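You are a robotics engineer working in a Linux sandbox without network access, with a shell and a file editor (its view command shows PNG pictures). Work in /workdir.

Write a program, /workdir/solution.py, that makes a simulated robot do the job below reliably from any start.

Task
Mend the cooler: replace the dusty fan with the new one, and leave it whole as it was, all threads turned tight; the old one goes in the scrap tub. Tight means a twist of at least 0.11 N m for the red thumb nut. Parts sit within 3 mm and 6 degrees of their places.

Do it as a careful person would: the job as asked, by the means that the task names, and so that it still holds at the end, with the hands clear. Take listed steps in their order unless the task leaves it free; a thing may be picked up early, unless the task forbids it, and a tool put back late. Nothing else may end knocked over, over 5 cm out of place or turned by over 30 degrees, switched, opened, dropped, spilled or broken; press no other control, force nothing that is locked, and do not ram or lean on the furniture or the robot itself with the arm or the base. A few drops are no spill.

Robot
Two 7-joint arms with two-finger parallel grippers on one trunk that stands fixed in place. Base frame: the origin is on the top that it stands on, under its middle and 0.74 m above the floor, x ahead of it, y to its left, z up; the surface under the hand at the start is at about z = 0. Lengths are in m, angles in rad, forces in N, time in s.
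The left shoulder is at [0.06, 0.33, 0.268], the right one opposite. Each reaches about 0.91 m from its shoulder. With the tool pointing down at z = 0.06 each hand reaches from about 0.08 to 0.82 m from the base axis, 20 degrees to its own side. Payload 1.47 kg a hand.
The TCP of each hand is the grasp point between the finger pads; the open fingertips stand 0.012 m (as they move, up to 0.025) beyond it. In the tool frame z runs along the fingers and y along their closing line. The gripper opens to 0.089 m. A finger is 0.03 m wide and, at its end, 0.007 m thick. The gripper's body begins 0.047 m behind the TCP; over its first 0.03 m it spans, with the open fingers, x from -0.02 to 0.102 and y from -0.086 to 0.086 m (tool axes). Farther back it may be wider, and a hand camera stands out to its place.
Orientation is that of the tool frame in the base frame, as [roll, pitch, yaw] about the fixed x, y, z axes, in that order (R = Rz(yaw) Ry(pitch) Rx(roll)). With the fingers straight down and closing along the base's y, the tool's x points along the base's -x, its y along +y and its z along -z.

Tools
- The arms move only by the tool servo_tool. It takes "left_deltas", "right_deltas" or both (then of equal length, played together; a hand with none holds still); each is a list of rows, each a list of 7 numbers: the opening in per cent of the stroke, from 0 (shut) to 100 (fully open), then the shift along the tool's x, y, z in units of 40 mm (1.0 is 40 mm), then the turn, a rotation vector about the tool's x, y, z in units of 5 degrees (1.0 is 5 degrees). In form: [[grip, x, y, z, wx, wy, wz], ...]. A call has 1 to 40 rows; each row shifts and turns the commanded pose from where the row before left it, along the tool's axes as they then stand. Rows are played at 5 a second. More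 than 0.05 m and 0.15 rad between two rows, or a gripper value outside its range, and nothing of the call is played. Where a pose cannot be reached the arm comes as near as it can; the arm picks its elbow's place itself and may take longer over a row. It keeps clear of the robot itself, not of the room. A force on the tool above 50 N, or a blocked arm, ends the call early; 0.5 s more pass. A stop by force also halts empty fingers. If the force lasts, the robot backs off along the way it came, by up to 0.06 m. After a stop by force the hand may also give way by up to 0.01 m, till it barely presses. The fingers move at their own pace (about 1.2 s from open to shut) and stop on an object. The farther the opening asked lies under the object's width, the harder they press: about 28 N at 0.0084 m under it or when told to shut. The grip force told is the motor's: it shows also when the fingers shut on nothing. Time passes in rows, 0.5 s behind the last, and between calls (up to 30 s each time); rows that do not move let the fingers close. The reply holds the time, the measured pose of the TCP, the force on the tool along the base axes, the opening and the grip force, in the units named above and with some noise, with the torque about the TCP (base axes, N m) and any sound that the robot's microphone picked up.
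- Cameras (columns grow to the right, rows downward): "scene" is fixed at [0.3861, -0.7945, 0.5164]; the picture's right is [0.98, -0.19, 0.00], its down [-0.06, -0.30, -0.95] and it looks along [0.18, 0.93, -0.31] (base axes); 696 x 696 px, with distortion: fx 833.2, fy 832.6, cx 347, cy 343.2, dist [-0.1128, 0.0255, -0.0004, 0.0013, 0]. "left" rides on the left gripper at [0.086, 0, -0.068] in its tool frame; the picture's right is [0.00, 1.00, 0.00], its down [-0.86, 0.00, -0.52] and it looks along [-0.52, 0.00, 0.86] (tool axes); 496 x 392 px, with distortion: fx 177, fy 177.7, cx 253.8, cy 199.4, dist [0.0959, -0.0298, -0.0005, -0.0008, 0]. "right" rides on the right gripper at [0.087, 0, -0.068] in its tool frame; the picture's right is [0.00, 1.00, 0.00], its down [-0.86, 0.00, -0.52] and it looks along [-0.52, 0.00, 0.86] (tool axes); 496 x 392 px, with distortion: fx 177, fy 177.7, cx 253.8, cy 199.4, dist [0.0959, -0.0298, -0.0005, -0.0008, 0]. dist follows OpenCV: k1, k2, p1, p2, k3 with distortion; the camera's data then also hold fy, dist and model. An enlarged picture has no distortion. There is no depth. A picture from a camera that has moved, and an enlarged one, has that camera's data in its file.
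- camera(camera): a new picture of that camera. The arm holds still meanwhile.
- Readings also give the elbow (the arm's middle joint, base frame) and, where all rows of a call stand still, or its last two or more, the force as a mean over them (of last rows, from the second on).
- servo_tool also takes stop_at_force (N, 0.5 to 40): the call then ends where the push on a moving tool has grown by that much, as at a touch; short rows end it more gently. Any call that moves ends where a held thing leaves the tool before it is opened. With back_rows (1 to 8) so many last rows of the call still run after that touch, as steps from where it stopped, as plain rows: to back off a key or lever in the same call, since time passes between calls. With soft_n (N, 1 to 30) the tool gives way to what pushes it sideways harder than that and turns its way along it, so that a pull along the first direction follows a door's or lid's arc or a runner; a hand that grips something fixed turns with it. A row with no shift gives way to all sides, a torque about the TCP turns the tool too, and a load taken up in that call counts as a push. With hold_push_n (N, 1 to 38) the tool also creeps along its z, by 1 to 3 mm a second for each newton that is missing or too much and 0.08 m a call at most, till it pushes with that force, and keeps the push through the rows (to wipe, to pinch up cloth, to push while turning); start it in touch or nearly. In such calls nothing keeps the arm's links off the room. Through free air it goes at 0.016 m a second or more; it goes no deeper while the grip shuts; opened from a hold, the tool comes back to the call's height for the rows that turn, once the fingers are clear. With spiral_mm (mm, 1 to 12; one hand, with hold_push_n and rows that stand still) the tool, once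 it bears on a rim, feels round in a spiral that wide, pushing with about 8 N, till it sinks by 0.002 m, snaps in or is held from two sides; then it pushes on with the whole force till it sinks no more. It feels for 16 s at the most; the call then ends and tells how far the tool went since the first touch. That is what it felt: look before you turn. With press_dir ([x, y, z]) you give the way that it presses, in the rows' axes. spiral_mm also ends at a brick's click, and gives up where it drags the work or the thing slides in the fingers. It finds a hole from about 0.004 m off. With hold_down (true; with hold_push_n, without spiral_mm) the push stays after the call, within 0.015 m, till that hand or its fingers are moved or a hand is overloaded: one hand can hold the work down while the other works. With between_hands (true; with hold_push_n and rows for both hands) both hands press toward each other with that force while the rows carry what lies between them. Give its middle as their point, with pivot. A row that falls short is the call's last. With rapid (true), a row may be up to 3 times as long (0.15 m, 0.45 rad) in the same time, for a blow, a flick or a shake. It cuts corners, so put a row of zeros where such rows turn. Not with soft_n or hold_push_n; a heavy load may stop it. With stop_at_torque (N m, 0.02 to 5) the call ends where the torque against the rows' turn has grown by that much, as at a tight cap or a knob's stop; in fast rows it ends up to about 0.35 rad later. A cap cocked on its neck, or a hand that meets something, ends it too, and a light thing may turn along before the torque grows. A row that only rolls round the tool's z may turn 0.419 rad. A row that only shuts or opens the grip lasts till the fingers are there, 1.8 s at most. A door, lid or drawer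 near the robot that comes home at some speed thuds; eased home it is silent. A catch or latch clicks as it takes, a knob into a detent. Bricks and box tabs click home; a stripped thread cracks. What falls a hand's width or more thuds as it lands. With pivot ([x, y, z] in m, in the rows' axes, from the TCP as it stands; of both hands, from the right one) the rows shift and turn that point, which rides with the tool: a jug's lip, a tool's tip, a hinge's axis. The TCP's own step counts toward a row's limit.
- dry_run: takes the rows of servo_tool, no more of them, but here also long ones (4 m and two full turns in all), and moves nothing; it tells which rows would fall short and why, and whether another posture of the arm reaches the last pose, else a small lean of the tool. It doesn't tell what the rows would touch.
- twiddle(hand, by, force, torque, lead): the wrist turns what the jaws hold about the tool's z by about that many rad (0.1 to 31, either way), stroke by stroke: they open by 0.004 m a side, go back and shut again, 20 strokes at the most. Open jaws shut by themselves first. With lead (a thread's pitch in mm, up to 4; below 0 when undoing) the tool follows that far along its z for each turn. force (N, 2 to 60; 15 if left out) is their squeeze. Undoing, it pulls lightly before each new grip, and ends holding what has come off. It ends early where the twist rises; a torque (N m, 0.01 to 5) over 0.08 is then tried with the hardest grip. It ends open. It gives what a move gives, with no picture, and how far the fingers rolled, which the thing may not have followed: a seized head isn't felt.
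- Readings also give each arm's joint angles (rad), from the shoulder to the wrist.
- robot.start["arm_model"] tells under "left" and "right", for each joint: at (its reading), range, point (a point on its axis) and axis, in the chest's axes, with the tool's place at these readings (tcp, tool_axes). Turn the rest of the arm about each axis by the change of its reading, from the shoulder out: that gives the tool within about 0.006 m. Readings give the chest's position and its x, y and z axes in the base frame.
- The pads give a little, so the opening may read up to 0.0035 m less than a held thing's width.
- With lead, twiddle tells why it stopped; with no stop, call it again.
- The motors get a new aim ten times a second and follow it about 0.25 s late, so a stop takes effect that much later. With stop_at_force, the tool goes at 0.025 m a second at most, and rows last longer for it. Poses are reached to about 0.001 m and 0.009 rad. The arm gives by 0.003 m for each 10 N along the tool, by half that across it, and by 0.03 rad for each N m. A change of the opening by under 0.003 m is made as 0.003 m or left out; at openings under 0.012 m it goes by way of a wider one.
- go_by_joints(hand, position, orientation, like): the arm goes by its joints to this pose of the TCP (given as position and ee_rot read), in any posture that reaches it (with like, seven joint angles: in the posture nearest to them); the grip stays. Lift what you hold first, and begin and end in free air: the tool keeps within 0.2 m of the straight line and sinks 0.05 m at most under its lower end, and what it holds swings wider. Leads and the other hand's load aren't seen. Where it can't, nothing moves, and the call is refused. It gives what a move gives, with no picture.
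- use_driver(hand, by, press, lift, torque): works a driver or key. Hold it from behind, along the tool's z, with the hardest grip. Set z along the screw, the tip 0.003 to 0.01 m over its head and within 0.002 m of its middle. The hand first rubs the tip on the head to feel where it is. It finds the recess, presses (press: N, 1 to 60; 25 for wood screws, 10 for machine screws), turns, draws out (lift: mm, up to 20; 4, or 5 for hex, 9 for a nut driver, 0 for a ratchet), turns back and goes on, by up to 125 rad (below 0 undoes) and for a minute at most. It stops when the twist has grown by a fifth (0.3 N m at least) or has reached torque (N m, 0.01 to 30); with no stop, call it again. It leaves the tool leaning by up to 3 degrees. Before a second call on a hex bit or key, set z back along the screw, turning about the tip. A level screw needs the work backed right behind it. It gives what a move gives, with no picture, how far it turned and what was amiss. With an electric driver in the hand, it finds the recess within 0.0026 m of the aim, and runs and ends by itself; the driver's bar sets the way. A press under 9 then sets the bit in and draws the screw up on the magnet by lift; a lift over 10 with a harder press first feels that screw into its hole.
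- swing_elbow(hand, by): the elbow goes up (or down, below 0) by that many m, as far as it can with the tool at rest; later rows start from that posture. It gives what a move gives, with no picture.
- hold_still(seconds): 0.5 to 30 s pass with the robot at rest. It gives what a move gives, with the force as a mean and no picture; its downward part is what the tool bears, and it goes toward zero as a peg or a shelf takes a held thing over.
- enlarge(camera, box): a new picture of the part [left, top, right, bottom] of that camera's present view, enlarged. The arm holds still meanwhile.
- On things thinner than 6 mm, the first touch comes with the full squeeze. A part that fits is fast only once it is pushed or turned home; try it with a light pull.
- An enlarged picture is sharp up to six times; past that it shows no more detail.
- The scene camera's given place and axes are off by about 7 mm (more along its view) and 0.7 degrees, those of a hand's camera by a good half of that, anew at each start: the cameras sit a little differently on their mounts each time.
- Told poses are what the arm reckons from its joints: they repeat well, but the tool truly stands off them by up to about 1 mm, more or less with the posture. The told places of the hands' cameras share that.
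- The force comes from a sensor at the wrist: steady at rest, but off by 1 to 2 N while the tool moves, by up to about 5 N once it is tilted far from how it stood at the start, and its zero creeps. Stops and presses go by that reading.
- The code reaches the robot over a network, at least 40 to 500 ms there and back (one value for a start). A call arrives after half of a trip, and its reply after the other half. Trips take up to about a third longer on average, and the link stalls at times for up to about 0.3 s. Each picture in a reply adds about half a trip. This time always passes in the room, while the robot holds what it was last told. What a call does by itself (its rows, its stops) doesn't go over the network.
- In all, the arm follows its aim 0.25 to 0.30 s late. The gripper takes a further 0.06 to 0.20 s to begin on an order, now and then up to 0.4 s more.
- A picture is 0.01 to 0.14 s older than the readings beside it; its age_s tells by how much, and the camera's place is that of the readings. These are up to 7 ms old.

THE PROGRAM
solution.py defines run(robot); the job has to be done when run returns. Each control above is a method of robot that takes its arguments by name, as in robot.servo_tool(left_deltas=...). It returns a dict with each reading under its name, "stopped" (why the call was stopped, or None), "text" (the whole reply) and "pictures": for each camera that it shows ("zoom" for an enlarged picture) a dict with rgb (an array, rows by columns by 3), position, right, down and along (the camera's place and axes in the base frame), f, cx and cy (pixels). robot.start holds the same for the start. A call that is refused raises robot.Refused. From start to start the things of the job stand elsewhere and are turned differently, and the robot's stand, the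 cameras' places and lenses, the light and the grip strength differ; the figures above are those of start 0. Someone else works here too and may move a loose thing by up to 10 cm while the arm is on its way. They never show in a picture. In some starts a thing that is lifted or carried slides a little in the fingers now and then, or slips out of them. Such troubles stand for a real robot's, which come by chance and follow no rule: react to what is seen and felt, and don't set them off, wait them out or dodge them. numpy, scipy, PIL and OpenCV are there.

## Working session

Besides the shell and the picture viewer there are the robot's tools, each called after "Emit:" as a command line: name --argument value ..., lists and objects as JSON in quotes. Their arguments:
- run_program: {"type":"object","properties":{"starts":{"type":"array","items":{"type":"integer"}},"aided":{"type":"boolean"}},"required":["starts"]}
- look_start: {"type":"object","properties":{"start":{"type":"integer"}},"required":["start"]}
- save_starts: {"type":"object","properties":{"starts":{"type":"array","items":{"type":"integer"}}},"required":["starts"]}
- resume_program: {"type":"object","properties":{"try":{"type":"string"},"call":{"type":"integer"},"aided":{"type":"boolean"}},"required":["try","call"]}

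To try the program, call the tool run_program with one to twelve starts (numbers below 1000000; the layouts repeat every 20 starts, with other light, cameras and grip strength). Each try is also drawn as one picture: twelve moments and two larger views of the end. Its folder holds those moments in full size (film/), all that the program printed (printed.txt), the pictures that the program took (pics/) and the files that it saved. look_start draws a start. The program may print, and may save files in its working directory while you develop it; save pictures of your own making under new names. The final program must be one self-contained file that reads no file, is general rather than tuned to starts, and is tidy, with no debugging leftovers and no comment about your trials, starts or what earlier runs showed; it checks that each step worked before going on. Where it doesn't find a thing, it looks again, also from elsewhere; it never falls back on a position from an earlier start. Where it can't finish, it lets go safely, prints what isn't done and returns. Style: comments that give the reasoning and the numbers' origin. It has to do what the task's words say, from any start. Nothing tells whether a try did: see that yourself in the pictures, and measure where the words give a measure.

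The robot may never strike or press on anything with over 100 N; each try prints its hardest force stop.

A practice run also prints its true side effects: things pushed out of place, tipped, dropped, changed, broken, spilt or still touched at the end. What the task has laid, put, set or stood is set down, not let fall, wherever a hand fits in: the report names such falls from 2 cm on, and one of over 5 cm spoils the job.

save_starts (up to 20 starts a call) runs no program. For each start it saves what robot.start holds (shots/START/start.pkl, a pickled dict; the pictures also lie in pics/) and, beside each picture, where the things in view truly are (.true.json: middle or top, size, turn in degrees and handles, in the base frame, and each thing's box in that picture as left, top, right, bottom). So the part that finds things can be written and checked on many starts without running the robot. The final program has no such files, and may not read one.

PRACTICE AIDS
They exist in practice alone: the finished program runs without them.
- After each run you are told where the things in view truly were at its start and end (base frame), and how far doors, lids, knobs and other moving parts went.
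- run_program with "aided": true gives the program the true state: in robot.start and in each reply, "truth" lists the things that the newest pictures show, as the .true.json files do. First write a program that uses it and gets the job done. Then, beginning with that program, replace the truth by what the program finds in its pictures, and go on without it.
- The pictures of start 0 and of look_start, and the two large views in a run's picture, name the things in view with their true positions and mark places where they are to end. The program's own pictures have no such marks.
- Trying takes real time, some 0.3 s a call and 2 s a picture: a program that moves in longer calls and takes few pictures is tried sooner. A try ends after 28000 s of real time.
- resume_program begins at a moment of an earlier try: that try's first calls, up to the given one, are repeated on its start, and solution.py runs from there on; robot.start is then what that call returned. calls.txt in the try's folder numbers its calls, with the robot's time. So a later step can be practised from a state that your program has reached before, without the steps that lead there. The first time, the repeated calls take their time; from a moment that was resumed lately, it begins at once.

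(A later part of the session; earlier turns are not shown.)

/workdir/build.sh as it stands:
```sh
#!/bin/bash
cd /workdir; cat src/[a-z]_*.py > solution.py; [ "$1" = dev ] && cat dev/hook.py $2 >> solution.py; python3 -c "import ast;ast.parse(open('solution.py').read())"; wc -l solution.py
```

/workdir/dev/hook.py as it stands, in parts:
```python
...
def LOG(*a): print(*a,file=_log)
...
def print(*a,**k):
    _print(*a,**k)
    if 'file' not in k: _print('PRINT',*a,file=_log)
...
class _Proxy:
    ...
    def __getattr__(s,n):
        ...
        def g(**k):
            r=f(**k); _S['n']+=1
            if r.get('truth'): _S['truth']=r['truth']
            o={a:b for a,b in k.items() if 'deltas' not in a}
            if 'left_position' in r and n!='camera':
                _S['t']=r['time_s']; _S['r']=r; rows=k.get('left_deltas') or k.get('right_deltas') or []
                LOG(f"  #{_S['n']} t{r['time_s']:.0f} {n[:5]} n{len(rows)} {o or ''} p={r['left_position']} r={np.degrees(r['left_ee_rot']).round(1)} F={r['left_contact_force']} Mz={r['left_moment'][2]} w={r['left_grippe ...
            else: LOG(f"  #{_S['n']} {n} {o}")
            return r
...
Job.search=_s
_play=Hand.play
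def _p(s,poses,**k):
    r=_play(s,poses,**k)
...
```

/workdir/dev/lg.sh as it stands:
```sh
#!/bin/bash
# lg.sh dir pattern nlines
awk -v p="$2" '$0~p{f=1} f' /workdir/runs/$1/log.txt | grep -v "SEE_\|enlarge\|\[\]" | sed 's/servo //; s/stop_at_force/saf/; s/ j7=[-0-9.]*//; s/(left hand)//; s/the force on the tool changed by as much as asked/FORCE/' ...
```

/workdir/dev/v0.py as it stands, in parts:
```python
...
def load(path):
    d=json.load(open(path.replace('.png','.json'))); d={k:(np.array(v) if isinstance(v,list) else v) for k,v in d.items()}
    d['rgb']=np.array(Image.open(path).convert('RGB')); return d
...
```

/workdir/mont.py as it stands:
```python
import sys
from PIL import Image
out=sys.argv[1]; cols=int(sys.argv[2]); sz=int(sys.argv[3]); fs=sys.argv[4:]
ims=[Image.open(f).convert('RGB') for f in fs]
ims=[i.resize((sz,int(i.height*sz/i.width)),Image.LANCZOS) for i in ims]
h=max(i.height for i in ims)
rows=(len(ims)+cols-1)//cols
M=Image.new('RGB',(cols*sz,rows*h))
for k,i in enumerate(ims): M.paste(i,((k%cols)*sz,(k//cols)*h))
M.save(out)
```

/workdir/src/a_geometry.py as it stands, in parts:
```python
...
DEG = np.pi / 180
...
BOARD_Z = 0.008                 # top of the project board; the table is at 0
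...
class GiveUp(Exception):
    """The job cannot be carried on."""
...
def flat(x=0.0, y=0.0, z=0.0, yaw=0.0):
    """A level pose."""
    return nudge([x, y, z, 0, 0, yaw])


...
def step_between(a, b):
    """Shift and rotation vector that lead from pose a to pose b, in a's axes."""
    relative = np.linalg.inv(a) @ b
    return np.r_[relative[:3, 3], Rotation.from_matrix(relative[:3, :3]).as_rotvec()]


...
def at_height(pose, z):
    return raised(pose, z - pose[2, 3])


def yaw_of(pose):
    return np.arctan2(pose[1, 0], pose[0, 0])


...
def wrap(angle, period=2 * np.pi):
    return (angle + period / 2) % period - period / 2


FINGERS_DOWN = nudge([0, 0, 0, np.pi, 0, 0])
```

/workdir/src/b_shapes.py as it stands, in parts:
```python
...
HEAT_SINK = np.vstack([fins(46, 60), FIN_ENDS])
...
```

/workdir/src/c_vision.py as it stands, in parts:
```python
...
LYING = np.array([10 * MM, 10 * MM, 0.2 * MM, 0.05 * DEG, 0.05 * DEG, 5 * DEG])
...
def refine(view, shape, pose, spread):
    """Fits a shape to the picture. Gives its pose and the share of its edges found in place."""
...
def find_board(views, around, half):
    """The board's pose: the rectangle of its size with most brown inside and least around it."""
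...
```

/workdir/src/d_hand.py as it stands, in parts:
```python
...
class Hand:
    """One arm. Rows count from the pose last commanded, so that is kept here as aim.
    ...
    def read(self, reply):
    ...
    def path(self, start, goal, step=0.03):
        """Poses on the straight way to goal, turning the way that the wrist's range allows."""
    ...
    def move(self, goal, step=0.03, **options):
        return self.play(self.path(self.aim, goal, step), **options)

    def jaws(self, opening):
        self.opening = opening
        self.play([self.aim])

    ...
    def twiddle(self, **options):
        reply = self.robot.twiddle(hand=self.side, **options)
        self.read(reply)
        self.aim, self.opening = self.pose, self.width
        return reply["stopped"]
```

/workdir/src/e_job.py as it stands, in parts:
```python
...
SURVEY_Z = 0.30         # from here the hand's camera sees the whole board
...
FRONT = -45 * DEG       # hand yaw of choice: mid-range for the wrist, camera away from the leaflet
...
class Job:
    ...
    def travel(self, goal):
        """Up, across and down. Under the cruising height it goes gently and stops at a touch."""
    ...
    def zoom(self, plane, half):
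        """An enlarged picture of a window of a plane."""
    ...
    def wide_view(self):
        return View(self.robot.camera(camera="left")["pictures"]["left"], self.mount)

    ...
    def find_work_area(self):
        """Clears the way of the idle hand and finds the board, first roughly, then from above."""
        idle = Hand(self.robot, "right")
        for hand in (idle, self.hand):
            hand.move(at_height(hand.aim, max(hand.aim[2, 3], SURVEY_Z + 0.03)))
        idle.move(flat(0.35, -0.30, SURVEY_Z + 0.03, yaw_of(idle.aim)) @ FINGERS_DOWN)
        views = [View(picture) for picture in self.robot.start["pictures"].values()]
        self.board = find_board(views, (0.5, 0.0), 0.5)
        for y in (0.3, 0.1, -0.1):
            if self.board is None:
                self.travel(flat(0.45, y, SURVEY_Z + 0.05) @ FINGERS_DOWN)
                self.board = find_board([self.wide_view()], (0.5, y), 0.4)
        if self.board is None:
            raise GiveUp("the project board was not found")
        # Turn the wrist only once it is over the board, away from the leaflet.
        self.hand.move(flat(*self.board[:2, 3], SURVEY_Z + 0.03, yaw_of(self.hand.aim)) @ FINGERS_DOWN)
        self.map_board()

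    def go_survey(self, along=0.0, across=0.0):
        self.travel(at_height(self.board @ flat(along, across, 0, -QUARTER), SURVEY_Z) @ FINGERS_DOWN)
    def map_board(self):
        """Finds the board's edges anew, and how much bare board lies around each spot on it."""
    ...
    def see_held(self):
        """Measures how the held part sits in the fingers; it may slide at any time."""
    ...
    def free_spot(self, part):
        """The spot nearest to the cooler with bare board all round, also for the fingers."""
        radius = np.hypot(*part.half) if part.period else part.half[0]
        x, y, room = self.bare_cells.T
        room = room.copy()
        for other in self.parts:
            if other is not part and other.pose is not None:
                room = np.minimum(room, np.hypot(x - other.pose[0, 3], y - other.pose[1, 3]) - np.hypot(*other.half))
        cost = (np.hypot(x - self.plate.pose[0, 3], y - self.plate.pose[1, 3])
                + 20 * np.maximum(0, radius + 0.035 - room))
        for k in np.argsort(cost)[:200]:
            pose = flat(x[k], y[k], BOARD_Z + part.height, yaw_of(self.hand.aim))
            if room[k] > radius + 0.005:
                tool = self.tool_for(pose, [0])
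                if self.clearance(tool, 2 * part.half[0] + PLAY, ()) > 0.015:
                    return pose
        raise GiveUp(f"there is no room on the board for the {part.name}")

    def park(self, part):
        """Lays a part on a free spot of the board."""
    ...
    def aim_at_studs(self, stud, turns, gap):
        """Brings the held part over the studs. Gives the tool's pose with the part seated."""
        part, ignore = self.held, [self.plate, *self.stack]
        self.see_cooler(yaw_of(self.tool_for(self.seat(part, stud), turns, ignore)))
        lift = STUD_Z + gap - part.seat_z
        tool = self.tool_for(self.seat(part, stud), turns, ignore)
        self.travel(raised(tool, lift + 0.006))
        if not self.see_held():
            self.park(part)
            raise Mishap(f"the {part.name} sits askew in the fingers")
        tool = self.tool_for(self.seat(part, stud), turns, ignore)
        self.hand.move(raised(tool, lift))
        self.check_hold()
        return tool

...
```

Emit:
run_program --starts '[103,109,11]' --aided true

```text
start 103: the program ran to its end; ended at 448 s after 160 calls; force stops 0; side effects: load filter is still touched; picture: runs/022_start103/film.png
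truly, at the start (base frame, m): dummy load middle [0.593, 0.208, 0.053], turned 51.0 degrees; new fan middle [0.447, 0.235, 0.021], turned -141.0 degrees; blue dust filter middle [0.591, 0.21, 0.082], turned 51.0 degrees; white finger guard middle [0.591, 0.21, 0.09], turned 51.0 degrees; red thumb nut middle [0.595, 0.174, 0.1], turned 51.0 degrees; red thumb nut middle [0.587, 0.245, 0.1], turned 51.0 degrees; dusty fan middle [0.591, 0.21, 0.066], turned 51.0 degrees; scrap tub top [0.547, 0.418, 0.012], turned -50.0 degrees; cooler leaflet middle [0.4, 0.567, 0.133], turned 42.0 degrees; scrap tub middle [0.547, 0.418, 0.022], turned -50.0 degrees; cooler project board middle [0.552, 0.297, 0.004], turned 47.0 degrees
truly, at the end (base frame, m): dummy load middle [0.593, 0.208, 0.053], turned 51.0 degrees; new fan middle [0.447, 0.235, 0.021], turned -141.0 degrees; blue dust filter middle [0.713, 0.418, 0.23], turned 53.0 degrees; white finger guard middle [0.468, 0.093, 0.012], turned 51.0 degrees; red thumb nut middle [0.521, 0.29, 0.014], turned 31.0 degrees; red thumb nut middle [0.69, 0.312, 0.014], turned 41.0 degrees; dusty fan middle [0.59, 0.209, 0.066], turned 51.0 degrees; scrap tub middle [0.547, 0.418, 0.022], turned -50.0 degrees; cooler project board middle [0.552, 0.297, 0.004], turned 47.0 degrees; cooler leaflet middle [0.395, 0.567, 0.133], turned 40.0 degrees; folded orange t-shirt middle [0.909, 0.73, 0.029], turned 46.0 degrees; folded orange t-shirt middle [0.893, 0.739, 0.009], turned 44.0 degrees
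Trying again: the hand did not get where it was sent (stopped in row 5 (left hand): the arm was blocked (forearm on something outside); the commanded pose is now the measured one).
Trying again: the hand did not get where it was sent (stopped in row 4 (left hand): the arm was blocked (forearm on something outside); the commanded pose is now the measured one).
Trying again: the hand did not get where it was sent (stopped in row 9 (left hand): the arm was blocked (forearm on something outside); the commanded pose is now the measured one).
Trying again: the hand did not get where it was sent (stopped in row 9 (left hand): the arm was blocked (forearm on something outside); the commanded pose is now the measured one).
Trying again: the hand did not get where it was sent (stopped in row 8 (left hand): the arm was blocked (forearm on something outside); the commanded pose is now the measured one).
Trying again: the hand did not get where it was sent (stopped in row 9 (left hand): the arm was blocked (forearm on something outside); the commanded pose is now the measured one).
Stopped: it went wrong too often. Not done: take off the dust filter; put the dusty fan in the scrap tub; fit the new fan; fit the dust filter; fit the finger guard.
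sim time 447.9 calls 119 cpu 8

start 109: the program ran to its end; ended at 560 s after 243 calls; force stops 0; side effects: none; picture: runs/022_start109/film.png
truly, at the start (base frame, m): dummy load middle [0.479, 0.32, 0.053], turned 38.0 degrees; new fan middle [0.479, 0.142, 0.021], turned 129.0 degrees; blue dust filter middle [0.477, 0.322, 0.082], turned 38.0 degrees; white finger guard middle [0.477, 0.322, 0.09], turned 38.0 degrees; red thumb nut middle [0.473, 0.287, 0.1], turned 38.0 degrees; red thumb nut middle [0.481, 0.357, 0.1], turned 38.0 degrees; dusty fan middle [0.477, 0.322, 0.066], turned 38.0 degrees; scrap tub top [0.713, 0.428, 0.012], turned 44.0 degrees; cooler leaflet middle [0.317, 0.527, 0.133], turned 44.0 degrees; cooler project board middle [0.552, 0.3, 0.004], turned 44.0 degrees; yellow banana plug middle [0.14, 0.02, 0.007], turned 45.0 degrees; scrap tub middle [0.713, 0.428, 0.022], turned 44.0 degrees
truly, at the end (base frame, m): dummy load middle [0.476, 0.318, 0.053], turned 39.0 degrees; new fan middle [0.474, 0.32, 0.066], turned 130.0 degrees; blue dust filter middle [0.474, 0.32, 0.083], turned 39.0 degrees; white finger guard middle [0.474, 0.321, 0.091], turned 40.0 degrees; red thumb nut middle [0.614, 0.318, 0.014], turned 48.0 degrees; red thumb nut middle [0.378, 0.215, 0.014], turned 57.0 degrees; dusty fan middle [0.713, 0.427, 0.025], turned 44.0 degrees; scrap tub top [0.713, 0.428, 0.012], turned 44.0 degrees; cooler leaflet middle [0.302, 0.538, 0.133], turned 39.0 degrees; cooler project board middle [0.552, 0.299, 0.004], turned 44.0 degrees; scrap tub middle [0.713, 0.428, 0.022], turned 44.0 degrees
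The cooler is mended.
sim time 560.0 calls 169 cpu 15

start 11: the program ran to its end; ended at 605 s after 256 calls; force stops 0; side effects: none; picture: runs/022_start11/film.png
truly, at the start (base frame, m): dummy load middle [0.52, 0.35, 0.053], turned 46.0 degrees; new fan middle [0.397, 0.13, 0.021], turned -117.0 degrees; blue dust filter middle [0.518, 0.352, 0.082], turned 46.0 degrees; white finger guard middle [0.518, 0.352, 0.09], turned 46.0 degrees; red thumb nut middle [0.519, 0.317, 0.1], turned 46.0 degrees; red thumb nut middle [0.517, 0.387, 0.1], turned 46.0 degrees; dusty fan middle [0.518, 0.352, 0.066], turned 46.0 degrees; scrap tub top [0.597, 0.216, 0.012], turned 127.0 degrees; cooler leaflet middle [0.334, 0.513, 0.133], turned 44.0 degrees; cooler project board middle [0.575, 0.322, 0.004], turned 46.0 degrees; yellow banana plug middle [0.14, 0.02, 0.007], turned 45.0 degrees; scrap tub middle [0.597, 0.216, 0.022], turned 127.0 degrees; red banana plug middle [0.091, 0.027, 0.007], turned 45.0 degrees; blue banana plug middle [0.079, 0.072, 0.007], turned 45.0 degrees
truly, at the end (base frame, m): dummy load middle [0.519, 0.349, 0.053], turned 47.0 degrees; new fan middle [0.517, 0.351, 0.066], turned -133.0 degrees; blue dust filter middle [0.517, 0.351, 0.083], turned 47.0 degrees; white finger guard middle [0.517, 0.351, 0.091], turned 47.0 degrees; red thumb nut middle [0.418, 0.252, 0.014], turned 55.0 degrees; red thumb nut middle [0.618, 0.461, 0.014], turned 75.0 degrees; dusty fan middle [0.599, 0.216, 0.025], turned 127.0 degrees; scrap tub top [0.597, 0.216, 0.012], turned 127.0 degrees; cooler leaflet middle [0.323, 0.536, 0.133], turned 37.0 degrees; cooler project board middle [0.575, 0.322, 0.004],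 turned 46.0 degrees; scrap tub middle [0.597, 0.216, 0.022], turned 127.0 degrees
Trying again: the finger guard slipped out of the fingers.
The cooler is mended.
sim time 604.7 calls 179 cpu 22
```

```bash
cd /workdir; grep -h "LEAF" runs/022_start*/log.txt | cut -c1-170; python3 - <<'E'
import pickle, numpy as np
np.set_printoptions(precision=2,suppress=True,linewidth=200)
for s in (103,109):
    r=pickle.load(open(f'runs/022_start{s}/rec.pkl','rb')); print(s)
    for n,t,j,p,e,v in r[::2]: print(n,int(t),np.degrees(j).round().astype(int),np.array(p),np.array(e),v[1])
E
```

```text
LEAF ([0.4, 0.567, 0.133], 42.0) joints [1.936, -0.637, -1.419, 1.66, -0.627, 1.592, -2.599] elbow [0.1681, 0.4681, 0.5081]
LEAF ([0.401, 0.566, 0.134], 42.0) joints [2.361, -1.117, -1.927, 1.239, -1.049, 1.403, -0.332] elbow [0.288, 0.4859, 0.38]
LEAF ([0.401, 0.565, 0.133], 41.0) joints [2.414, -1.075, -2.033, 1.225, -0.951, 1.358, -0.356] elbow [0.2919, 0.4739, 0.387]
LEAF ([0.4, 0.566, 0.134], 41.0) joints [2.382, -1.107, -2.04, 1.272, -0.995, 1.3, -0.337] elbow [0.2901, 0.484, 0.378]
LEAF ([0.399, 0.566, 0.133], 41.0) joints [2.389, -1.052, -1.998, 1.223, -0.955, 1.388, -0.36] elbow [0.2861, 0.4762, 0.394]
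LEAF ([0.397, 0.567, 0.134], 41.0) joints [2.377, -1.11, -2.026, 1.271, -1.005, 1.312, -0.33] elbow [0.2901, 0.485, 0.377]
LEAF ([0.397, 0.567, 0.133], 40.0) joints [2.382, -1.059, -1.986, 1.225, -0.967, 1.395, -0.353] elbow [0.286, 0.478, 0.3931]
LEAF ([0.396, 0.568, 0.134], 40.0) joints [2.37, -1.115, -2.012, 1.272, -1.016, 1.314, -0.321] elbow [0.2889, 0.4861, 0.377]
LEAF ([0.395, 0.567, 0.133], 40.0) joints [2.374, -1.122, -2.005, 1.264, -1.028, 1.323, -0.314] elbow [0.2902, 0.4863, 0.3752]
LEAF ([0.317, 0.527, 0.133], 44.0) joints [-1.698, -0.175, 1.646, 1.719, 0.176, 1.414, 3.06] elbow [0.119, 0.2831, 0.5558]
LEAF ([0.308, 0.531, 0.133], 41.0) joints [-2.176, 0.562, 2.196, 2.358, -0.485, 1.178, -0.614] elbow [0.0209, 0.4613, 0.5319]
LEAF ([0.304, 0.535, 0.133], 40.0) joints [-2.306, -0.581, 2.169, 1.794, 0.55, 1.065, 2.073] elbow [0.217, 0.2209, 0.4971]
LEAF ([0.302, 0.538, 0.133], 39.0) joints [-2.384, -0.733, 2.297, 1.859, 0.723, 0.876, 1.963] elbow [0.2479, 0.206, 0.4619]
LEAF ([0.332, 0.518, 0.133], 43.0) joints [-1.962, -0.401, 1.735, 1.595, 0.394, 1.485, 2.894] elbow [0.1541, 0.2372, 0.5344]
LEAF ([0.326, 0.53, 0.133], 39.0) joints [-2.299, -0.171, 2.26, 1.696, 0.136, 1.34, -0.826] elbow [0.1451, 0.2951, 0.551]
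LEAF ([0.323, 0.536, 0.133], 37.0) joints [-2.71, -0.44, 2.283, 1.41, 0.33, 1.443, -1.183] elbow [0.2179, 0.3009, 0.5189]
103
4 6 [ 111  -36  -81   95  -36   91 -149] [0.55 0.29 0.33] [0.17 0.47 0.51] 42.0
9 17 [ 117  -12 -104  114  -12   63  -20] [0.54 0.25 0.22] [0.14 0.37 0.55] 42.0
13 23 [ 135  -43 -108  104  -44   68  -87] [0.59 0.21 0.15] [0.24 0.44 0.47] 42.0
17 31 [ 154  -24 -136  106  -19   57   77] [0.59 0.21 0.15] [0.22 0.37 0.52] 42.0
23 38 [ 148  -34 -121  102  -33   63   -1] [0.59 0.18 0.15] [0.24 0.39 0.49] 42.0
30 181 [ 113  -19 -105  125  -23   53  143] [0.52 0.29 0.14] [0.15 0.41 0.54] 42.0
36 190 [ 129  -31 -124  128  -40   41  154] [0.52 0.29 0.04] [0.2  0.44 0.51] 42.0
39 199 [116 -51 -91 117 -54  73   8] [0.54 0.25 0.15] [0.21 0.51 0.45] 42.0
48 343 [ 148  -47 -131   80  -36   70  153] [0.69 0.31 0.14] [0.28 0.42 0.45] 42.0
54 353 [ 150  -54 -136   84  -41   58  156] [0.69 0.31 0.04] [0.3  0.43 0.41] 42.0
57 362 [116 -51 -91 117 -55  73   8] [0.54 0.25 0.15] [0.21 0.51 0.45] 42.0
62 367 [ 133  -55 -103  105  -58   72   10] [0.59 0.21 0.11] [0.27 0.48 0.43] 42.0
76 390 [ 132  -54 -100  104  -56   74    9] [0.59 0.21 0.13] [0.26 0.47 0.43] 42.0
81 396 [ 132  -54 -101  104  -56   73    9] [0.59 0.21 0.13] [0.26 0.47 0.43] 42.0
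87 404 [ 135  -64 -110   71  -60   80  -19] [0.71 0.42 0.12] [0.29 0.49 0.38] 42.0
99 419 [ 136  -63 -117   73  -57   74  -19] [0.71 0.42 0.09] [0.29 0.48 0.38] 41.0
105 428 [ 136  -64 -116   73  -58   75  -19] [0.71 0.42 0.09] [0.29 0.48 0.38] 41.0
111 436 [ 136  -64 -115   73  -58   75  -18] [0.71 0.42 0.09] [0.29 0.49 0.38] 40.0
119 447 [ 142  -56 -110   55  -53   94  -24] [0.71 0.42 0.25] [0.29 0.44 0.42] 40.0
109
4 7 [-97 -10  94  98  10  81 175] [0.54 0.3  0.33] [0.12 0.28 0.56] 44.0
11 24 [-125   32  126  135  -28   67  -35] [0.43 0.37 0.22] [0.02 0.46 0.53] 41.0
15 30 [ -91   36   99  133  -41   61 -109] [0.47 0.32 0.15] [0.11 0.5  0.51] 41.0
19 38 [-117    9  119  135  -10   49   47] [0.47 0.32 0.15] [0.09 0.37 0.56] 41.0
25 47 [-95  19 104 134 -23  53 -28] [0.47 0.29 0.15] [0.1  0.42 0.55] 41.0
33 191 [-132  -33  124  103   32   61  119] [0.61 0.32 0.14] [0.22 0.22 0.5 ] 40.0
38 201 [-137  -43  132  106   42   50  112] [0.61 0.32 0.04] [0.25 0.2  0.46] 39.0
41 210 [-133   19  127  143  -19   50  -44] [0.43 0.38 0.15] [0.05 0.41 0.56] 39.0
51 359 [-140   20  160  151   -9   48  175] [0.38 0.21 0.14] [0.03 0.38 0.56] 39.0
56 368 [-133    1  153  156   -2   25  169] [0.38 0.21 0.04] [0.1  0.32 0.56] 39.0
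59 378 [-111   36  109  141  -40   60  -27] [0.43 0.37 0.15] [0.05 0.5  0.51] 39.0
64 383 [-87  27  91 136 -36  50 -22] [0.47 0.32 0.11] [0.12 0.46 0.53] 39.0
72 395 [-41  40  57 117 -47  48  -7] [0.56 0.22 0.04] [0.25 0.44 0.47] 39.0
75 402 [-49  32  69 115 -35  57 -14] [0.56 0.22 0.13] [0.21 0.43 0.51] 39.0
78 406 [-92  24  96 136 -31  52 -25] [0.47 0.32 0.13] [0.11 0.45 0.54] 39.0
83 413 [-91  24  95 136 -31  50 -25] [0.47 0.32 0.13] [0.11 0.44 0.54] 39.0
90 424 [-74  -6 109 151  13  27 -26] [0.36 0.13 0.04] [0.09 0.27 0.56] 39.0
93 430 [-87  24 121 147 -28  49   5] [0.36 0.13 0.13] [0.11 0.42 0.55] 39.0
96 435 [-90  31  95 135 -38  55 -20] [0.47 0.32 0.13] [0.11 0.48 0.52] 39.0
101 443 [-91  31  96 135 -38  56 -21] [0.47 0.32 0.13] [0.11 0.47 0.52] 39.0
107 451 [-39  56  56  67 -45  78 -34] [0.71 0.43 0.15] [0.29 0.46 0.41] 39.0
109 458 [-39  63  52  72 -50  68 -31] [0.71 0.43 0.05] [0.3  0.47 0.37] 39.0
112 465 [-52  29  81 126 -36  55   0] [0.48 0.14 0.13] [0.19 0.41 0.52] 39.0
115 471 [-38  36  63 127 -48  46   7] [0.48 0.14 0.04] [0.24 0.41 0.49] 39.0
118 478 [-109   44  109  140  -46   67  -21] [0.43 0.37 0.16] [0.05 0.53 0.49] 39.0
124 488 [-82  36  85 136 -48  52 -14] [0.47 0.32 0.09] [0.14 0.5  0.5 ] 39.0
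127 493 [-108   42  107  141  -46   63  -21] [0.43 0.37 0.14] [0.05 0.52 0.5 ] 39.0
130 500 [-63  13  94 150 -25  33   1] [0.36 0.13 0.06] [0.14 0.36 0.55] 39.0
134 506 [-85  26 120 146 -29  52   6] [0.36 0.13 0.14] [0.11 0.43 0.54] 39.0
137 510 [-91  34  97 134 -41  58 -18] [0.47 0.32 0.14] [0.11 0.49 0.51] 39.0
144 520 [-109   40  107  141  -45   62  -22] [0.43 0.37 0.14] [0.05 0.51 0.5 ] 39.0
147 527 [-45  42  63 117 -48  53  -6] [0.56 0.23 0.06] [0.24 0.45 0.47] 39.0
150 531 [-85  28 103 118 -29  71 -15] [0.51 0.27 0.24] [0.12 0.45 0.53] 39.0
160 549 [-92  30  97 135 -38  56 -21] [0.47 0.32 0.14] [0.11 0.47 0.52] 39.0
167 558 [-111   38  108  142  -42   60  -24] [0.43 0.37 0.14] [0.05 0.5  0.51] 39.0
```

View /workdir/runs/022_start103/film.png

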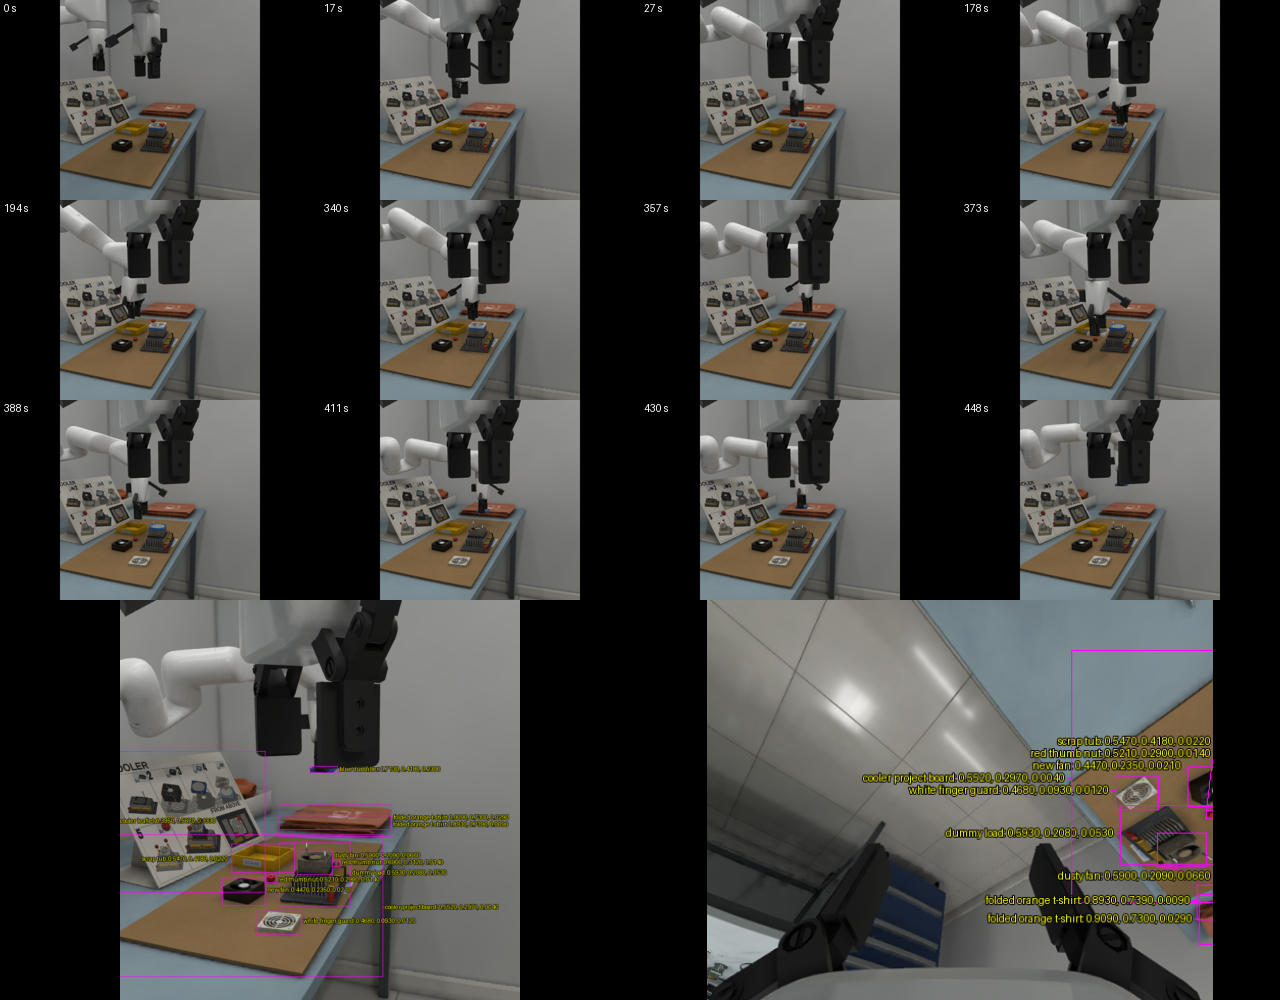

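```bash
cd /workdir; cat > dev/x_post.py <<'E'

def _run(robot):
    job=Job(robot); h=job.hand
    def show(tag):
        r=_S['r']; LOG('POST',tag,'t',r['time_s'],np.degrees(r['left_joint angles']).round().astype(int),np.round(r['left_position'],3),'yaw',round(r['left_ee_rot'][2]/DEG),'elbow',np.round(r['left_elbow'],2),r['stopped'] or '')
    def clean(x,y,z,yaw):
        az=np.arctan2(y-0.33,x-0.06)
        r=robot.go_by_joints(hand='left',position=[x,y,z],orientation=[np.pi,0,yaw],like=[-az,0.2,0,1.9,0,1.1,yaw-az])
        h.read(r); h.aim=flat(x,y,z,yaw)@FINGERS_DOWN; show('joints'); return r
    h.move(at_height(h.aim,0.33)); show('start')
    LOG(clean(0.57,0.32,0.33,FRONT)['text'])
    for x,y,z,yaw in [(0.47,0.4,0.15,-45),(0.52,0.35,0.15,-135),(0.52,0.35,0.15,45),(0.52,0.35,0.15,150),(0.52,0.35,0.15,-45),(0.36,0.13,0.15,-45),(0.36,0.13,0.08,-45),(0.43,0.38,0.15,-45),(0.71,0.43,0.15,-45),(0.71,0.43,0.08,-45),(0.71,0.43,0.15,-45),(0.45,0.28,0.3,-45),(0.52,0.35,0.15,90),(0.71,0.43,0.15,150),(0.36,0.13,0.15,150),(0.52,0.35,0.15,-45)]:
        h.move(flat(x,y,z,yaw*DEG)@FINGERS_DOWN); show('move')
    r=robot.swing_elbow(hand='left',by=0.2); h.read(r); show('swing'); LOG(r['text'])
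    h.move(h.aim); show('stay')
    clean(0.52,0.35,0.15,FRONT)
    h.move(h.aim); show('stay')
    clean(0.52,0.35,0.15,150*DEG)
    clean(0.71,0.43,0.15,FRONT)
    clean(0.36,0.13,0.15,FRONT)
    h.move(h.aim); show('stay')
    clean(0.52,0.35,0.2,FRONT)
    r=robot.twiddle(hand='left',by=-8); h.read(r); show('twiddle')
E
./build.sh dev dev/x_post.py
```

```text
1240 solution.py
```

Emit:
run_program --starts '[11]'

```text
start 11: the program ran to its end; ended at 72 s after 25 calls; force stops 0; side effects: none; picture: runs/023_start11/film.png
truly, at the start (base frame, m): dummy load middle [0.52, 0.35, 0.053], turned 46.0 degrees; new fan middle [0.397, 0.13, 0.021], turned -117.0 degrees; blue dust filter middle [0.518, 0.352, 0.082], turned 46.0 degrees; white finger guard middle [0.518, 0.352, 0.09], turned 46.0 degrees; red thumb nut middle [0.519, 0.317, 0.1], turned 46.0 degrees; red thumb nut middle [0.517, 0.387, 0.1], turned 46.0 degrees; dusty fan middle [0.518, 0.352, 0.066], turned 46.0 degrees; scrap tub top [0.597, 0.216, 0.012], turned 127.0 degrees; cooler leaflet middle [0.334, 0.513, 0.133], turned 44.0 degrees; cooler project board middle [0.575, 0.322, 0.004], turned 46.0 degrees; yellow banana plug middle [0.14, 0.02, 0.007], turned 45.0 degrees; scrap tub middle [0.597, 0.216, 0.022], turned 127.0 degrees; red banana plug middle [0.091, 0.027, 0.007], turned 45.0 degrees; blue banana plug middle [0.079, 0.072, 0.007], turned 45.0 degrees
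truly, at the end (base frame, m): dummy load middle [0.52, 0.35, 0.053], turned 46.0 degrees; new fan middle [0.397, 0.13, 0.021], turned -117.0 degrees; blue dust filter middle [0.518, 0.352, 0.082], turned 46.0 degrees; white finger guard middle [0.518, 0.352, 0.09], turned 46.0 degrees; red thumb nut middle [0.519, 0.317, 0.1], turned 46.0 degrees; red thumb nut middle [0.517, 0.387, 0.1], turned 46.0 degrees; dusty fan middle [0.518, 0.352, 0.066], turned 46.0 degrees; scrap tub top [0.597, 0.216, 0.012], turned 127.0 degrees; cooler project board middle [0.575, 0.322, 0.004], turned 46.0 degrees; scrap tub middle [0.597, 0.216, 0.022], turned 127.0 degrees; folded orange t-shirt middle [0.909, 0.73, 0.029], turned 46.0 degrees; folded orange t-shirt middle [0.893, 0.739, 0.009], turned 44.0 degrees; cooler leaflet middle [0.334, 0.513, 0.133], turned 44.0 degrees; yellow banana plug middle [0.14, 0.02, 0.007], turned 45.0 degrees; red banana plug middle [0.091, 0.027, 0.007], turned 45.0 degrees; blue banana plug middle [0.079, 0.072, 0.007], turned 45.0 degrees
File "solution.py", line 1169, in g
    r=f(**k); _S['n']+=1
           ~~~~~~~~~~~~^^
Refused: it found no way there; nothing moved

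sim time 71.5 calls 24 cpu 0
```

```bash
cd /workdir; grep -v "^  #\|  off" runs/023_start11/log.txt | cut -c1-200; grep -A2 "go_by" runs/023_start11/log.txt | grep "off" 
```

```text
POST start t 0.9 [-67 -24  31 120  12  81 140] [0.39  0.508 0.33 ] yaw 180 elbow [0.05 0.25 0.55] 
POST joints t 5.3 [ -2   6   3  93   0  81 -43] [0.57 0.32 0.33] yaw -45 elbow [0.14 0.33 0.55] 
time_s: 5.3
left_position: [0.5701, 0.3201, 0.3298]
left_ee_rot: [3.142, 0.0, -0.784]
left_contact_force: [0.2, 0.2, -0.2]
left_moment: [-0.03, 0.03, 0.0]
left_gripper_width: 0.0888
left_gripper_force: 0.0
left_joint angles: [-0.038, 0.108, 0.061, 1.621, -0.007, 1.414, -0.759]
left_elbow: [0.1439, 0.3301, 0.554]
right_position: [0.3893, 0.0402, 0.3236]
right_ee_rot: [-3.141, 0.0, -3.142]
right_contact_force: [-0.2, 0.2, 0.0]
right_moment: [-0.03, -0.02, 0.0]
right_gripper_width: 0.0888
right_gripper_force: 0.0
right_joint angles: [0.74, 0.056, 0.106, 1.702, -0.005, 1.386, -2.295]
right_elbow: [0.1069, -0.2799, 0.5582]
chest position: [-0.0001, 0.0, 0.268]
chest axes: [[1.0, 0.0, 0.0], [0.0, 1.0, 0.0], [0.0, 0.0, 1.0]]
POST move t 7.6 [ -8  -4  -2 136   0  49 -54] [0.47 0.4  0.15] yaw -45 elbow [0.09 0.34 0.56] 
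POST move t 10.9 [  -3    4    1  126    0   50 -137] [0.52 0.35 0.15] yaw -135 elbow [0.13 0.33 0.56] 
POST move t 16.6 [  2   4  -5 126   0  50  42] [0.52 0.35 0.15] yaw 45 elbow [0.13 0.33 0.56] 
POST move t 20.2 [  5   4  -8 126   1  50 147] [0.52 0.35 0.15] yaw 150 elbow [0.13 0.33 0.56] 
POST move t 26.4 [ -1   4  -1 126   0  50 -48] [0.52 0.35 0.15] yaw -45 elbow [0.13 0.33 0.56] 
POST move t 28.9 [ 12 -14  14 145   5  49 -22] [0.387 0.166 0.15 ] yaw -45 elbow [0.04 0.32 0.56] 
POST move t 30.1 [ 12  -4  15 149   2  35 -20] [0.387 0.167 0.08 ] yaw -45 elbow [0.08 0.31 0.56] 
POST move t 32.6 [ -5  -6  -8 137  -1  49 -57] [0.456 0.418 0.151] yaw -45 elbow [0.08 0.34 0.57] 
POST move t 35.3 [ -8  53  -7  51   6  76 -59] [0.737 0.467 0.15 ] yaw -45 elbow [0.32 0.37 0.4 ] 
POST move t 36.6 [ -8  55  -7  59   6  67 -59] [0.737 0.467 0.082] yaw -45 elbow [0.33 0.37 0.39] 
POST move t 37.9 [ -8  52  -7  52   6  76 -58] [0.736 0.467 0.149] yaw -45 elbow [0.32 0.37 0.41] 
POST move t 41.1 [  4 -12  -2 118   0  74 -43] [0.476 0.316 0.3  ] yaw -45 elbow [0.05 0.33 0.57] 
POST move t 45.6 [ -3   9  -4 119   1  52  83] [0.547 0.387 0.15 ] yaw 90 elbow [0.16 0.34 0.55] 
POST move t 48.1 [ -5  53 -13  52  10  76 134] [0.736 0.467 0.15 ] yaw 150 elbow [0.32 0.36 0.41] 
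POST move t 52.0 [ 21 -14   6 145   2  48 175] [0.388 0.167 0.15 ] yaw 150 elbow [0.04 0.33 0.57] 
POST move t 58.0 [  9  10 -16 119   3  52 -54] [0.548 0.388 0.151] yaw -45 elbow [0.16 0.33 0.55] 
POST swing t 59.0 [  9  10 -16 119   3  52 -54] [0.548 0.388 0.151] yaw -45 elbow [0.16 0.33 0.55] 
time_s: 59.0
left_position: [0.548, 0.3881, 0.1507]
left_ee_rot: [3.14, 0.002, -0.782]
left_contact_force: [0.1, -0.3, -0.3]
left_moment: [0.04, 0.02, 0.0]
left_gripper_width: 0.0888
left_gripper_force: 0.1
left_joint angles: [0.155, 0.169, -0.284, 2.075, 0.061, 0.908, -0.944]
left_elbow: [0.16, 0.329, 0.5479]
left hand out of reach, approached as far as the arm can: row 1
right_position: [0.3893, 0.0403, 0.3236]
right_ee_rot: [-3.141, 0.0, -3.142]
right_contact_force: [0.1, -0.1, -0.1]
right_moment: [0.02, 0.01, 0.0]
right_gripper_width: 0.0888
right_gripper_force: 0.0
right_joint angles: [0.74, 0.056, 0.108, 1.702, -0.005, 1.386, -2.293]
right_elbow: [0.1069, -0.2799, 0.5582]
chest position: [-0.0001, 0.0, 0.268]
chest axes: [[1.0, 0.0, 0.0], [0.0, 1.0, 0.0], [0.0, 0.0, 1.0]]
POST stay t 59.9 [  9  10 -16 119   3  52 -54] [0.548 0.388 0.151] yaw -45 elbow [0.16 0.33 0.55] 
POST joints t 61.2 [ -4   4   1 126   0  50 -47] [0.52 0.35 0.15] yaw -45 elbow [0.13 0.33 0.56] 
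POST stay t 62.0 [ -4   4   1 126   0  50 -48] [0.52 0.35 0.15] yaw -45 elbow [0.13 0.33 0.56] 
POST joints t 66.7 [  3   4  -5 126   0  50 147] [0.52 0.35 0.15] yaw 150 elbow [0.13 0.33 0.56] 
POST joints t 71.5 [-11  42   3  70  -2  68 -52] [0.71 0.43 0.15] yaw -45 elbow [0.29 0.37 0.45] 
Traceback (most recent call last):
  File "solution.py", line 1215, in run
    try: _run(_Proxy(robot))
         ~~~~^^^^^^^^^^^^^^^
  File "solution.py", line 1237, in _run
    clean(0.36,0.13,0.15,FRONT)
    ~~~~~^^^^^^^^^^^^^^^^^^^^^^
  File "solution.py", line 1225, in clean
    r=robot.go_by_joints(hand='left',position=[x,y,z],orientation=[np.pi,0,yaw],like=[-az,0.2,0,1.9,0,1.1,yaw-az])
  File "solution.py", line 1169, in g
    r=f(**k); _S['n']+=1
Refused: it found no way there; nothing moved
```

```bash
cd /workdir; grep -n "left the tool\|slipped\|TRUTH" runs/020_start1*/log.txt runs/022_start11/log.txt runs/019*/log.txt | cut -c1-170 | sed 's/runs.//; s/log.txt//; s/servo //' | head -24; ls runs/020_start112/pics | tail -8
```

```text
020_start100/:241:  #101 t444 n7  p=[0.5002, 0.3007, 0.1368] r=[179.9   0.1 -83. ] F=[0.3, 0.6, 0.2] Mz=0.01 w=0.0507 g=0.0 j7=-1.379 stopped in row 1 (
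020_start100/:242:   TRUTH dusty fan [([0.501, 0.299, 0.066], 7.0, 0)]
020_start100/:243:PRINT Trying again: the hand did not get where it was sent (stopped in row 1 (left hand): the held thing left the tool; the commanded pose i
020_start100/:262:   TRUTH dusty fan [([0.501, 0.299, 0.066], 7.0, 0)]
020_start100/:444:  #180 t580 n7  p=[0.6357, 0.3311, 0.1409] r=[179.9   0.1  24.3] F=[-0.4, 0.3, 0.2] Mz=0.0 w=0.0092 g=0.0 j7=0.351 stopped in row 7 (l
020_start100/:450:   TRUTH first thumb nut [([0.636, 0.33, 0.014], 25.0, 0), ([0.542, 0.186, 0.014], 37.0, 0)]
020_start100/:451:PRINT Trying again: the first thumb nut slipped out of the fingers.
020_start100/:484:   TRUTH first thumb nut [([0.62, 0.236, 0.014], 5.0, 0), ([0.542, 0.186, 0.014], 37.0, 0)]
020_start101/:215:  #90 t425 n11 {'stop_at_force': 6} p=[0.5179, 0.109, 0.0947] r=[180.    0.  -25.9] F=[-0.3, -0.1, -0.6] Mz=0.01 w=0.0508 g=0.1 j7=0.3
020_start101/:223:   TRUTH dust filter [([0.517, 0.111, 0.013], 62.0, 0)]
020_start101/:224:PRINT Trying again: the dust filter slipped out of the fingers.
020_start105/:332:   TRUTH dust filter [([0.567, 0.476, 0.013], 50.0, 0)]
020_start105/:477:   TRUTH second thumb nut [([0.561, 0.274, 0.1], -46.0, 0), ([0.457, 0.127, 0.014], 111.0, 0)]
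020_start108/:447:   TRUTH second thumb nut [([0.554, 0.196, 0.1], 161.0, 0), ([0.452, 0.172, 0.014], 105.0, 0)]
020_start110/:342:   TRUTH dust filter [([0.29, 0.176, 0.013], 50.0, 0)]
020_start112/:318:  #134 t492 n6  p=[0.4818, 0.3764, 0.1427] r=[-179.7   -0.1  -63. ] F=[0.2, -0.9, 0.2] Mz=0.0 w=0.0508 g=0.1 j7=-1.201 stopped in row 
020_start112/:324:   TRUTH dust filter [([0.521, 0.382, 0.016], 21.0, 6)]
020_start112/:325:PRINT Trying again: the dust filter slipped out of the fingers.
020_start112/:343:   TRUTH dust filter [([0.521, 0.382, 0.016], 21.0, 6)]
020_start112/:357:   TRUTH dust filter [([0.521, 0.382, 0.016], 21.0, 6)]
020_start112/:371:   TRUTH dust filter [([0.521, 0.382, 0.016], 21.0, 6)]
020_start112/:385:   TRUTH dust filter [([0.521, 0.382, 0.016], 21.0, 6)]
020_start112/:404:   TRUTH dust filter [([0.521, 0.382, 0.016], 21.0, 6)]
020_start112/:418:   TRUTH dust filter [([0.521, 0.382, 0.016], 21.0, 6)]
278_zoom.json
278_zoom.png
281_zoom.json
281_zoom.png
284_zoom.json
284_zoom.png
287_zoom.json
287_zoom.png
```

```bash
cd /workdir; dev/lg.sh 020_start112 "#131 " 22 150; ls runs/020_start112/pics | sed -n '60,84p' | grep png | tr '\n' ' '; python3 mont.py view/a.png 3 460 runs/020_start112/pics/$(ls runs/020_start112/pics | grep png | tail -3 | head -1) runs/020_start112/pics/$(ls runs/020_start112/pics | grep png | tail -2 | head -1) runs/020_start112/pics/$(ls runs/020_start112/pics | grep png | tail -1)
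```

```text
  #131 t487 n7 {'saf': 6} p=[0.5405, 0.4407, 0.0326] r=[-179.9   -0.1  -63. ] F=[0.3, -0.5, 0.1] Mz=0.01 w=0.0756 g=0.1  off [1.  0.9 0.7] [ 0.1  0.1 
  #132 t488 n1  p=[0.5405, 0.4406, 0.0329] r=[-179.9   -0.2  -63. ] F=[0.2, -0.6, 0.5] Mz=0.01 w=0.0599 g=25.6  off [1.  0.8 1. ] [ 0.1  0.2 -0.1]
  #133 t490 n7  p=[0.5398, 0.4401, 0.1362] r=[-179.9   -0.1  -63. ] F=[-0.1, -0.6, -0.1] Mz=0.01 w=0.0599 g=25.5  off [0.3 0.3 0.5] [ 0.1  0.1 -0.1]
  #134 t492 n6  p=[0.4818, 0.3764, 0.1427] r=[-179.7   -0.1  -63. ] F=[0.2, -0.9, 0.2] Mz=0.0 w=0.0508 g=0.1 stopped in row 4 : the held thing left th
SEARCH dust filter
  #135 t493 n5  p=[0.4336, 0.4244, 0.2402] r=[-179.9    0.1  -45. ] F=[0.0, -0.6, 0.4] Mz=0.0 w=0.0508 g=0.0  off [-0.1 -0.1  0.2] [ 0.1 -0.1 -0. ]
    see dust filter [0.83] (0.5201 0.3823 0.0187 y-68.7 t0.0) ERR [-0.9  0.3 -1.8] yaw 0.3 tilt 6
   TRUTH dust filter [([0.521, 0.382, 0.016], 21.0, 6)]
PRINT Trying again: the dust filter slipped out of the fingers.
  #137 t495 n1  p=[0.4337, 0.4246, 0.2402] r=[-179.9    0.2  -45.1] F=[0.2, -0.3, 0.4] Mz=0.0 w=0.0567 g=0.0  off [-0.   0.1  0.2] [ 0.1 -0.2  0.1]
FIT dust filter
GRASP dust filter 
  #138 t497 n6  p=[0.5201, 0.3817, 0.1334] r=[-180.     0.1  -68.7] F=[0.3, -0.6, 0.5] Mz=0.0 w=0.0756 g=0.1  off [-0.  -0.6 -0.3] [-0.  -0.1 -0. ]
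  #139 t501 n9 {'saf': 6} p=[0.52, 0.3822, 0.0579] r=[-180.     0.   -68.7] F=[0.6, -0.6, 0.2] Mz=0.01 w=0.0756 g=0.1  off [-0.1 -0.1 -0.3] [-0.  0. -
SEARCH dust filter
  #141 t503 n5  p=[0.5199, 0.3823, 0.1293] r=[-179.9    0.   -68.6] F=[0.4, -0.9, 0.1] Mz=0.01 w=0.0756 g=0.0  off [-0.2 -0.   0.1] [ 0.1 -0.  -0.1]
  #142 t504 n6  p=[0.472, 0.4307, 0.2404] r=[-180.     0.3  -44.8] F=[0.0, -0.6, 0.3] Mz=0.0 w=0.0756 g=0.1  off [-0.   0.3  0.4] [-0.  -0.3 -0.2]
    see dust filter [0.83] (0.5202 0.3821 0.0195 y-69.0 t0.0) ERR [-0.8  0.1 -1. ] yaw 0.0 tilt 6
   TRUTH dust filter [([0.521, 0.382, 0.016], 21.0, 6)]
  #144 t507 n6  p=[0.5207, 0.382, 0.13] r=[179.9   0.2 -69.1] F=[0.6, -0.6, 0.5] Mz=0.01 w=0.0756 g=0.0  off [ 0.5 -0.1  0.8] [-0.1 -0.2  0.1]
  #145 t510 n9 {'saf': 6} p=[0.5199, 0.3826, 0.0581] r=[179.9   0.2 -69. ] F=[0.1, -0.4, 0.2] Mz=0.0 w=0.0756 g=0.1  off [-0.3  0.5 -0.1] [-0.1 -0.2  
111_zoom.png 114_zoom.png 120_zoom.png 121_zoom.png 130_zoom.png 136_zoom.png 139_zoom.png 145_zoom.png 148_zoom.png 155_zoom.png 159_zoom.png 162_zoom.png 165_zoom.png 
```

View /workdir/view/a.png

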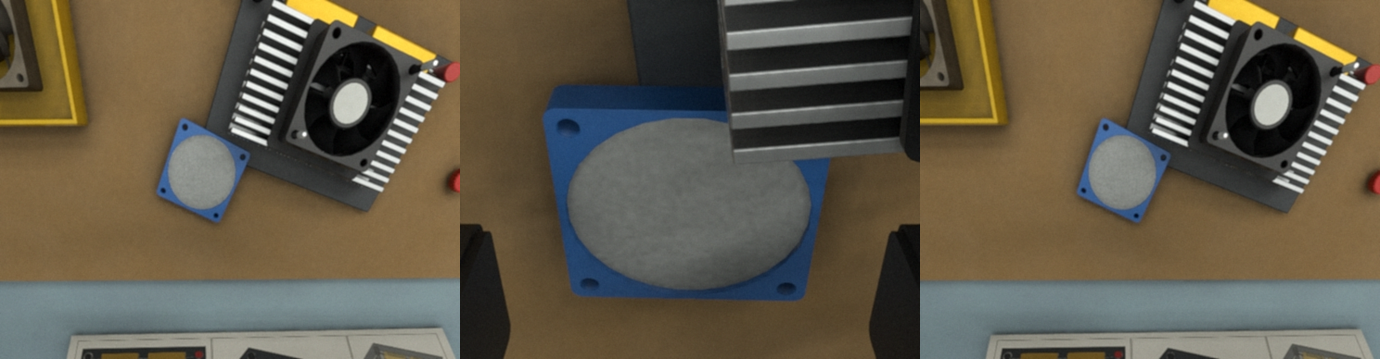

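```bash
cd /workdir; python3 - <<'E'
import sys; sys.path.insert(0,'dev'); from ed import *
sub('src/d_hand.py',
('''    def jaws(self, opening):''','''    def go_elbow_up(self, goal):
        """Goes to a pose with the whole arm in one upright plane. It stays near that posture
        from then on; from others, shoulder and elbow can swing out into the leaflet."""
        shoulder = self.robot.start["arm_model"][self.side]["point"][0]
        bearing = np.arctan2(goal[1, 3] - shoulder[1], goal[0, 3] - shoulder[0])
        self.read(self.robot.go_by_joints(
            hand=self.side, position=goal[:3, 3].tolist(), orientation=[np.pi, 0.0, yaw_of(goal)],
            like=[-bearing, 0.2, 0.0, 1.9, 0.0, 1.1, yaw_of(goal) - bearing]))
        self.aim = goal

    def jaws(self, opening):'''))
cut('src/e_job.py','        self.board = find_board(views, (0.5','        self.map_board()\n\n    def go_survey','''        self.hand.go_elbow_up(flat(0.55, 0.28, SURVEY_Z + 0.03, FRONT) @ FINGERS_DOWN)
        self.board = find_board(views, (0.5, 0.0), 0.5)
        for y in (0.3, 0.1, -0.1):
            if self.board is None:
                self.travel(flat(0.5, y, SURVEY_Z + 0.05) @ FINGERS_DOWN)
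                self.board = find_board([self.wide_view()], (0.5, y), 0.4)
        if self.board is None:
            raise GiveUp("the project board was not found")
''')
sub('src/e_job.py',
('pose = flat(x[k], y[k], BOARD_Z + part.height, yaw_of(self.hand.aim))','pose = flat(x[k], y[k], BOARD_Z + part.height, yaw)'),
('''        for k in np.argsort(cost)[:200]:''','''        yaw = np.clip(self.hand.wrist + wrap(yaw_of(self.hand.aim) - self.hand.wrist), -120 * DEG, 120 * DEG)
        for k in np.argsort(cost)[:200]:'''),
('''        if not self.see_held():
            self.park(part)''','''        view = self.zoom(self.plate.pose, 0.07)
        p, share = refine(view, HEAT_SINK, self.plate.pose, LYING); LOG('    OBLIQUE', part.name, round(share, 2), (step_between(self.plate.pose, p) * ([1e3] * 3 + [57.3] * 3)).round(1))
        if not self.see_held():
            self.park(part)'''),
)
s=open('dev/hook.py').read()
s=s.replace("j7={r['left_joint angles'][6]}","J={np.degrees(r['left_joint angles'][::2]).round().astype(int)}")
s=s.replace("_play=Hand.play\n","""_attempt=Job.attempt
def _a(s,step,*a):
    names={p.name:p.pose for p in s.parts+[s.plate]}
    _pk.dump(dict(poses=names,stack=[p.name for p in s.stack],screwed={p.name:v for p,v in s.screwed.items()},mount=s.mount,board=s.board,board_tint=s.board_tint,bare_cells=s.bare_cells,aim=s.hand.aim,opening=s.hand.opening,camera=s.camera),open('state%d.pkl'%_S['n'],'wb'))
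    LOG('STEP',_S['n'],step.__name__,*[getattr(x,'name',x) for x in a]); return _attempt(s,step,*a)
Job.attempt=_a
_play=Hand.play
""")
open('dev/hook.py','w').write(s)
E
sed -i 's/s\/ j7=\[-0-9.\]\*\/\/; //' dev/lg.sh; ./build.sh dev; python3 -c "
from PIL import Image; import glob
print({Image.open(f).size for f in glob.glob('runs/020_start112/pics/*zoom.png')})"
```

```text
1235 solution.py
{(496, 388)}
```

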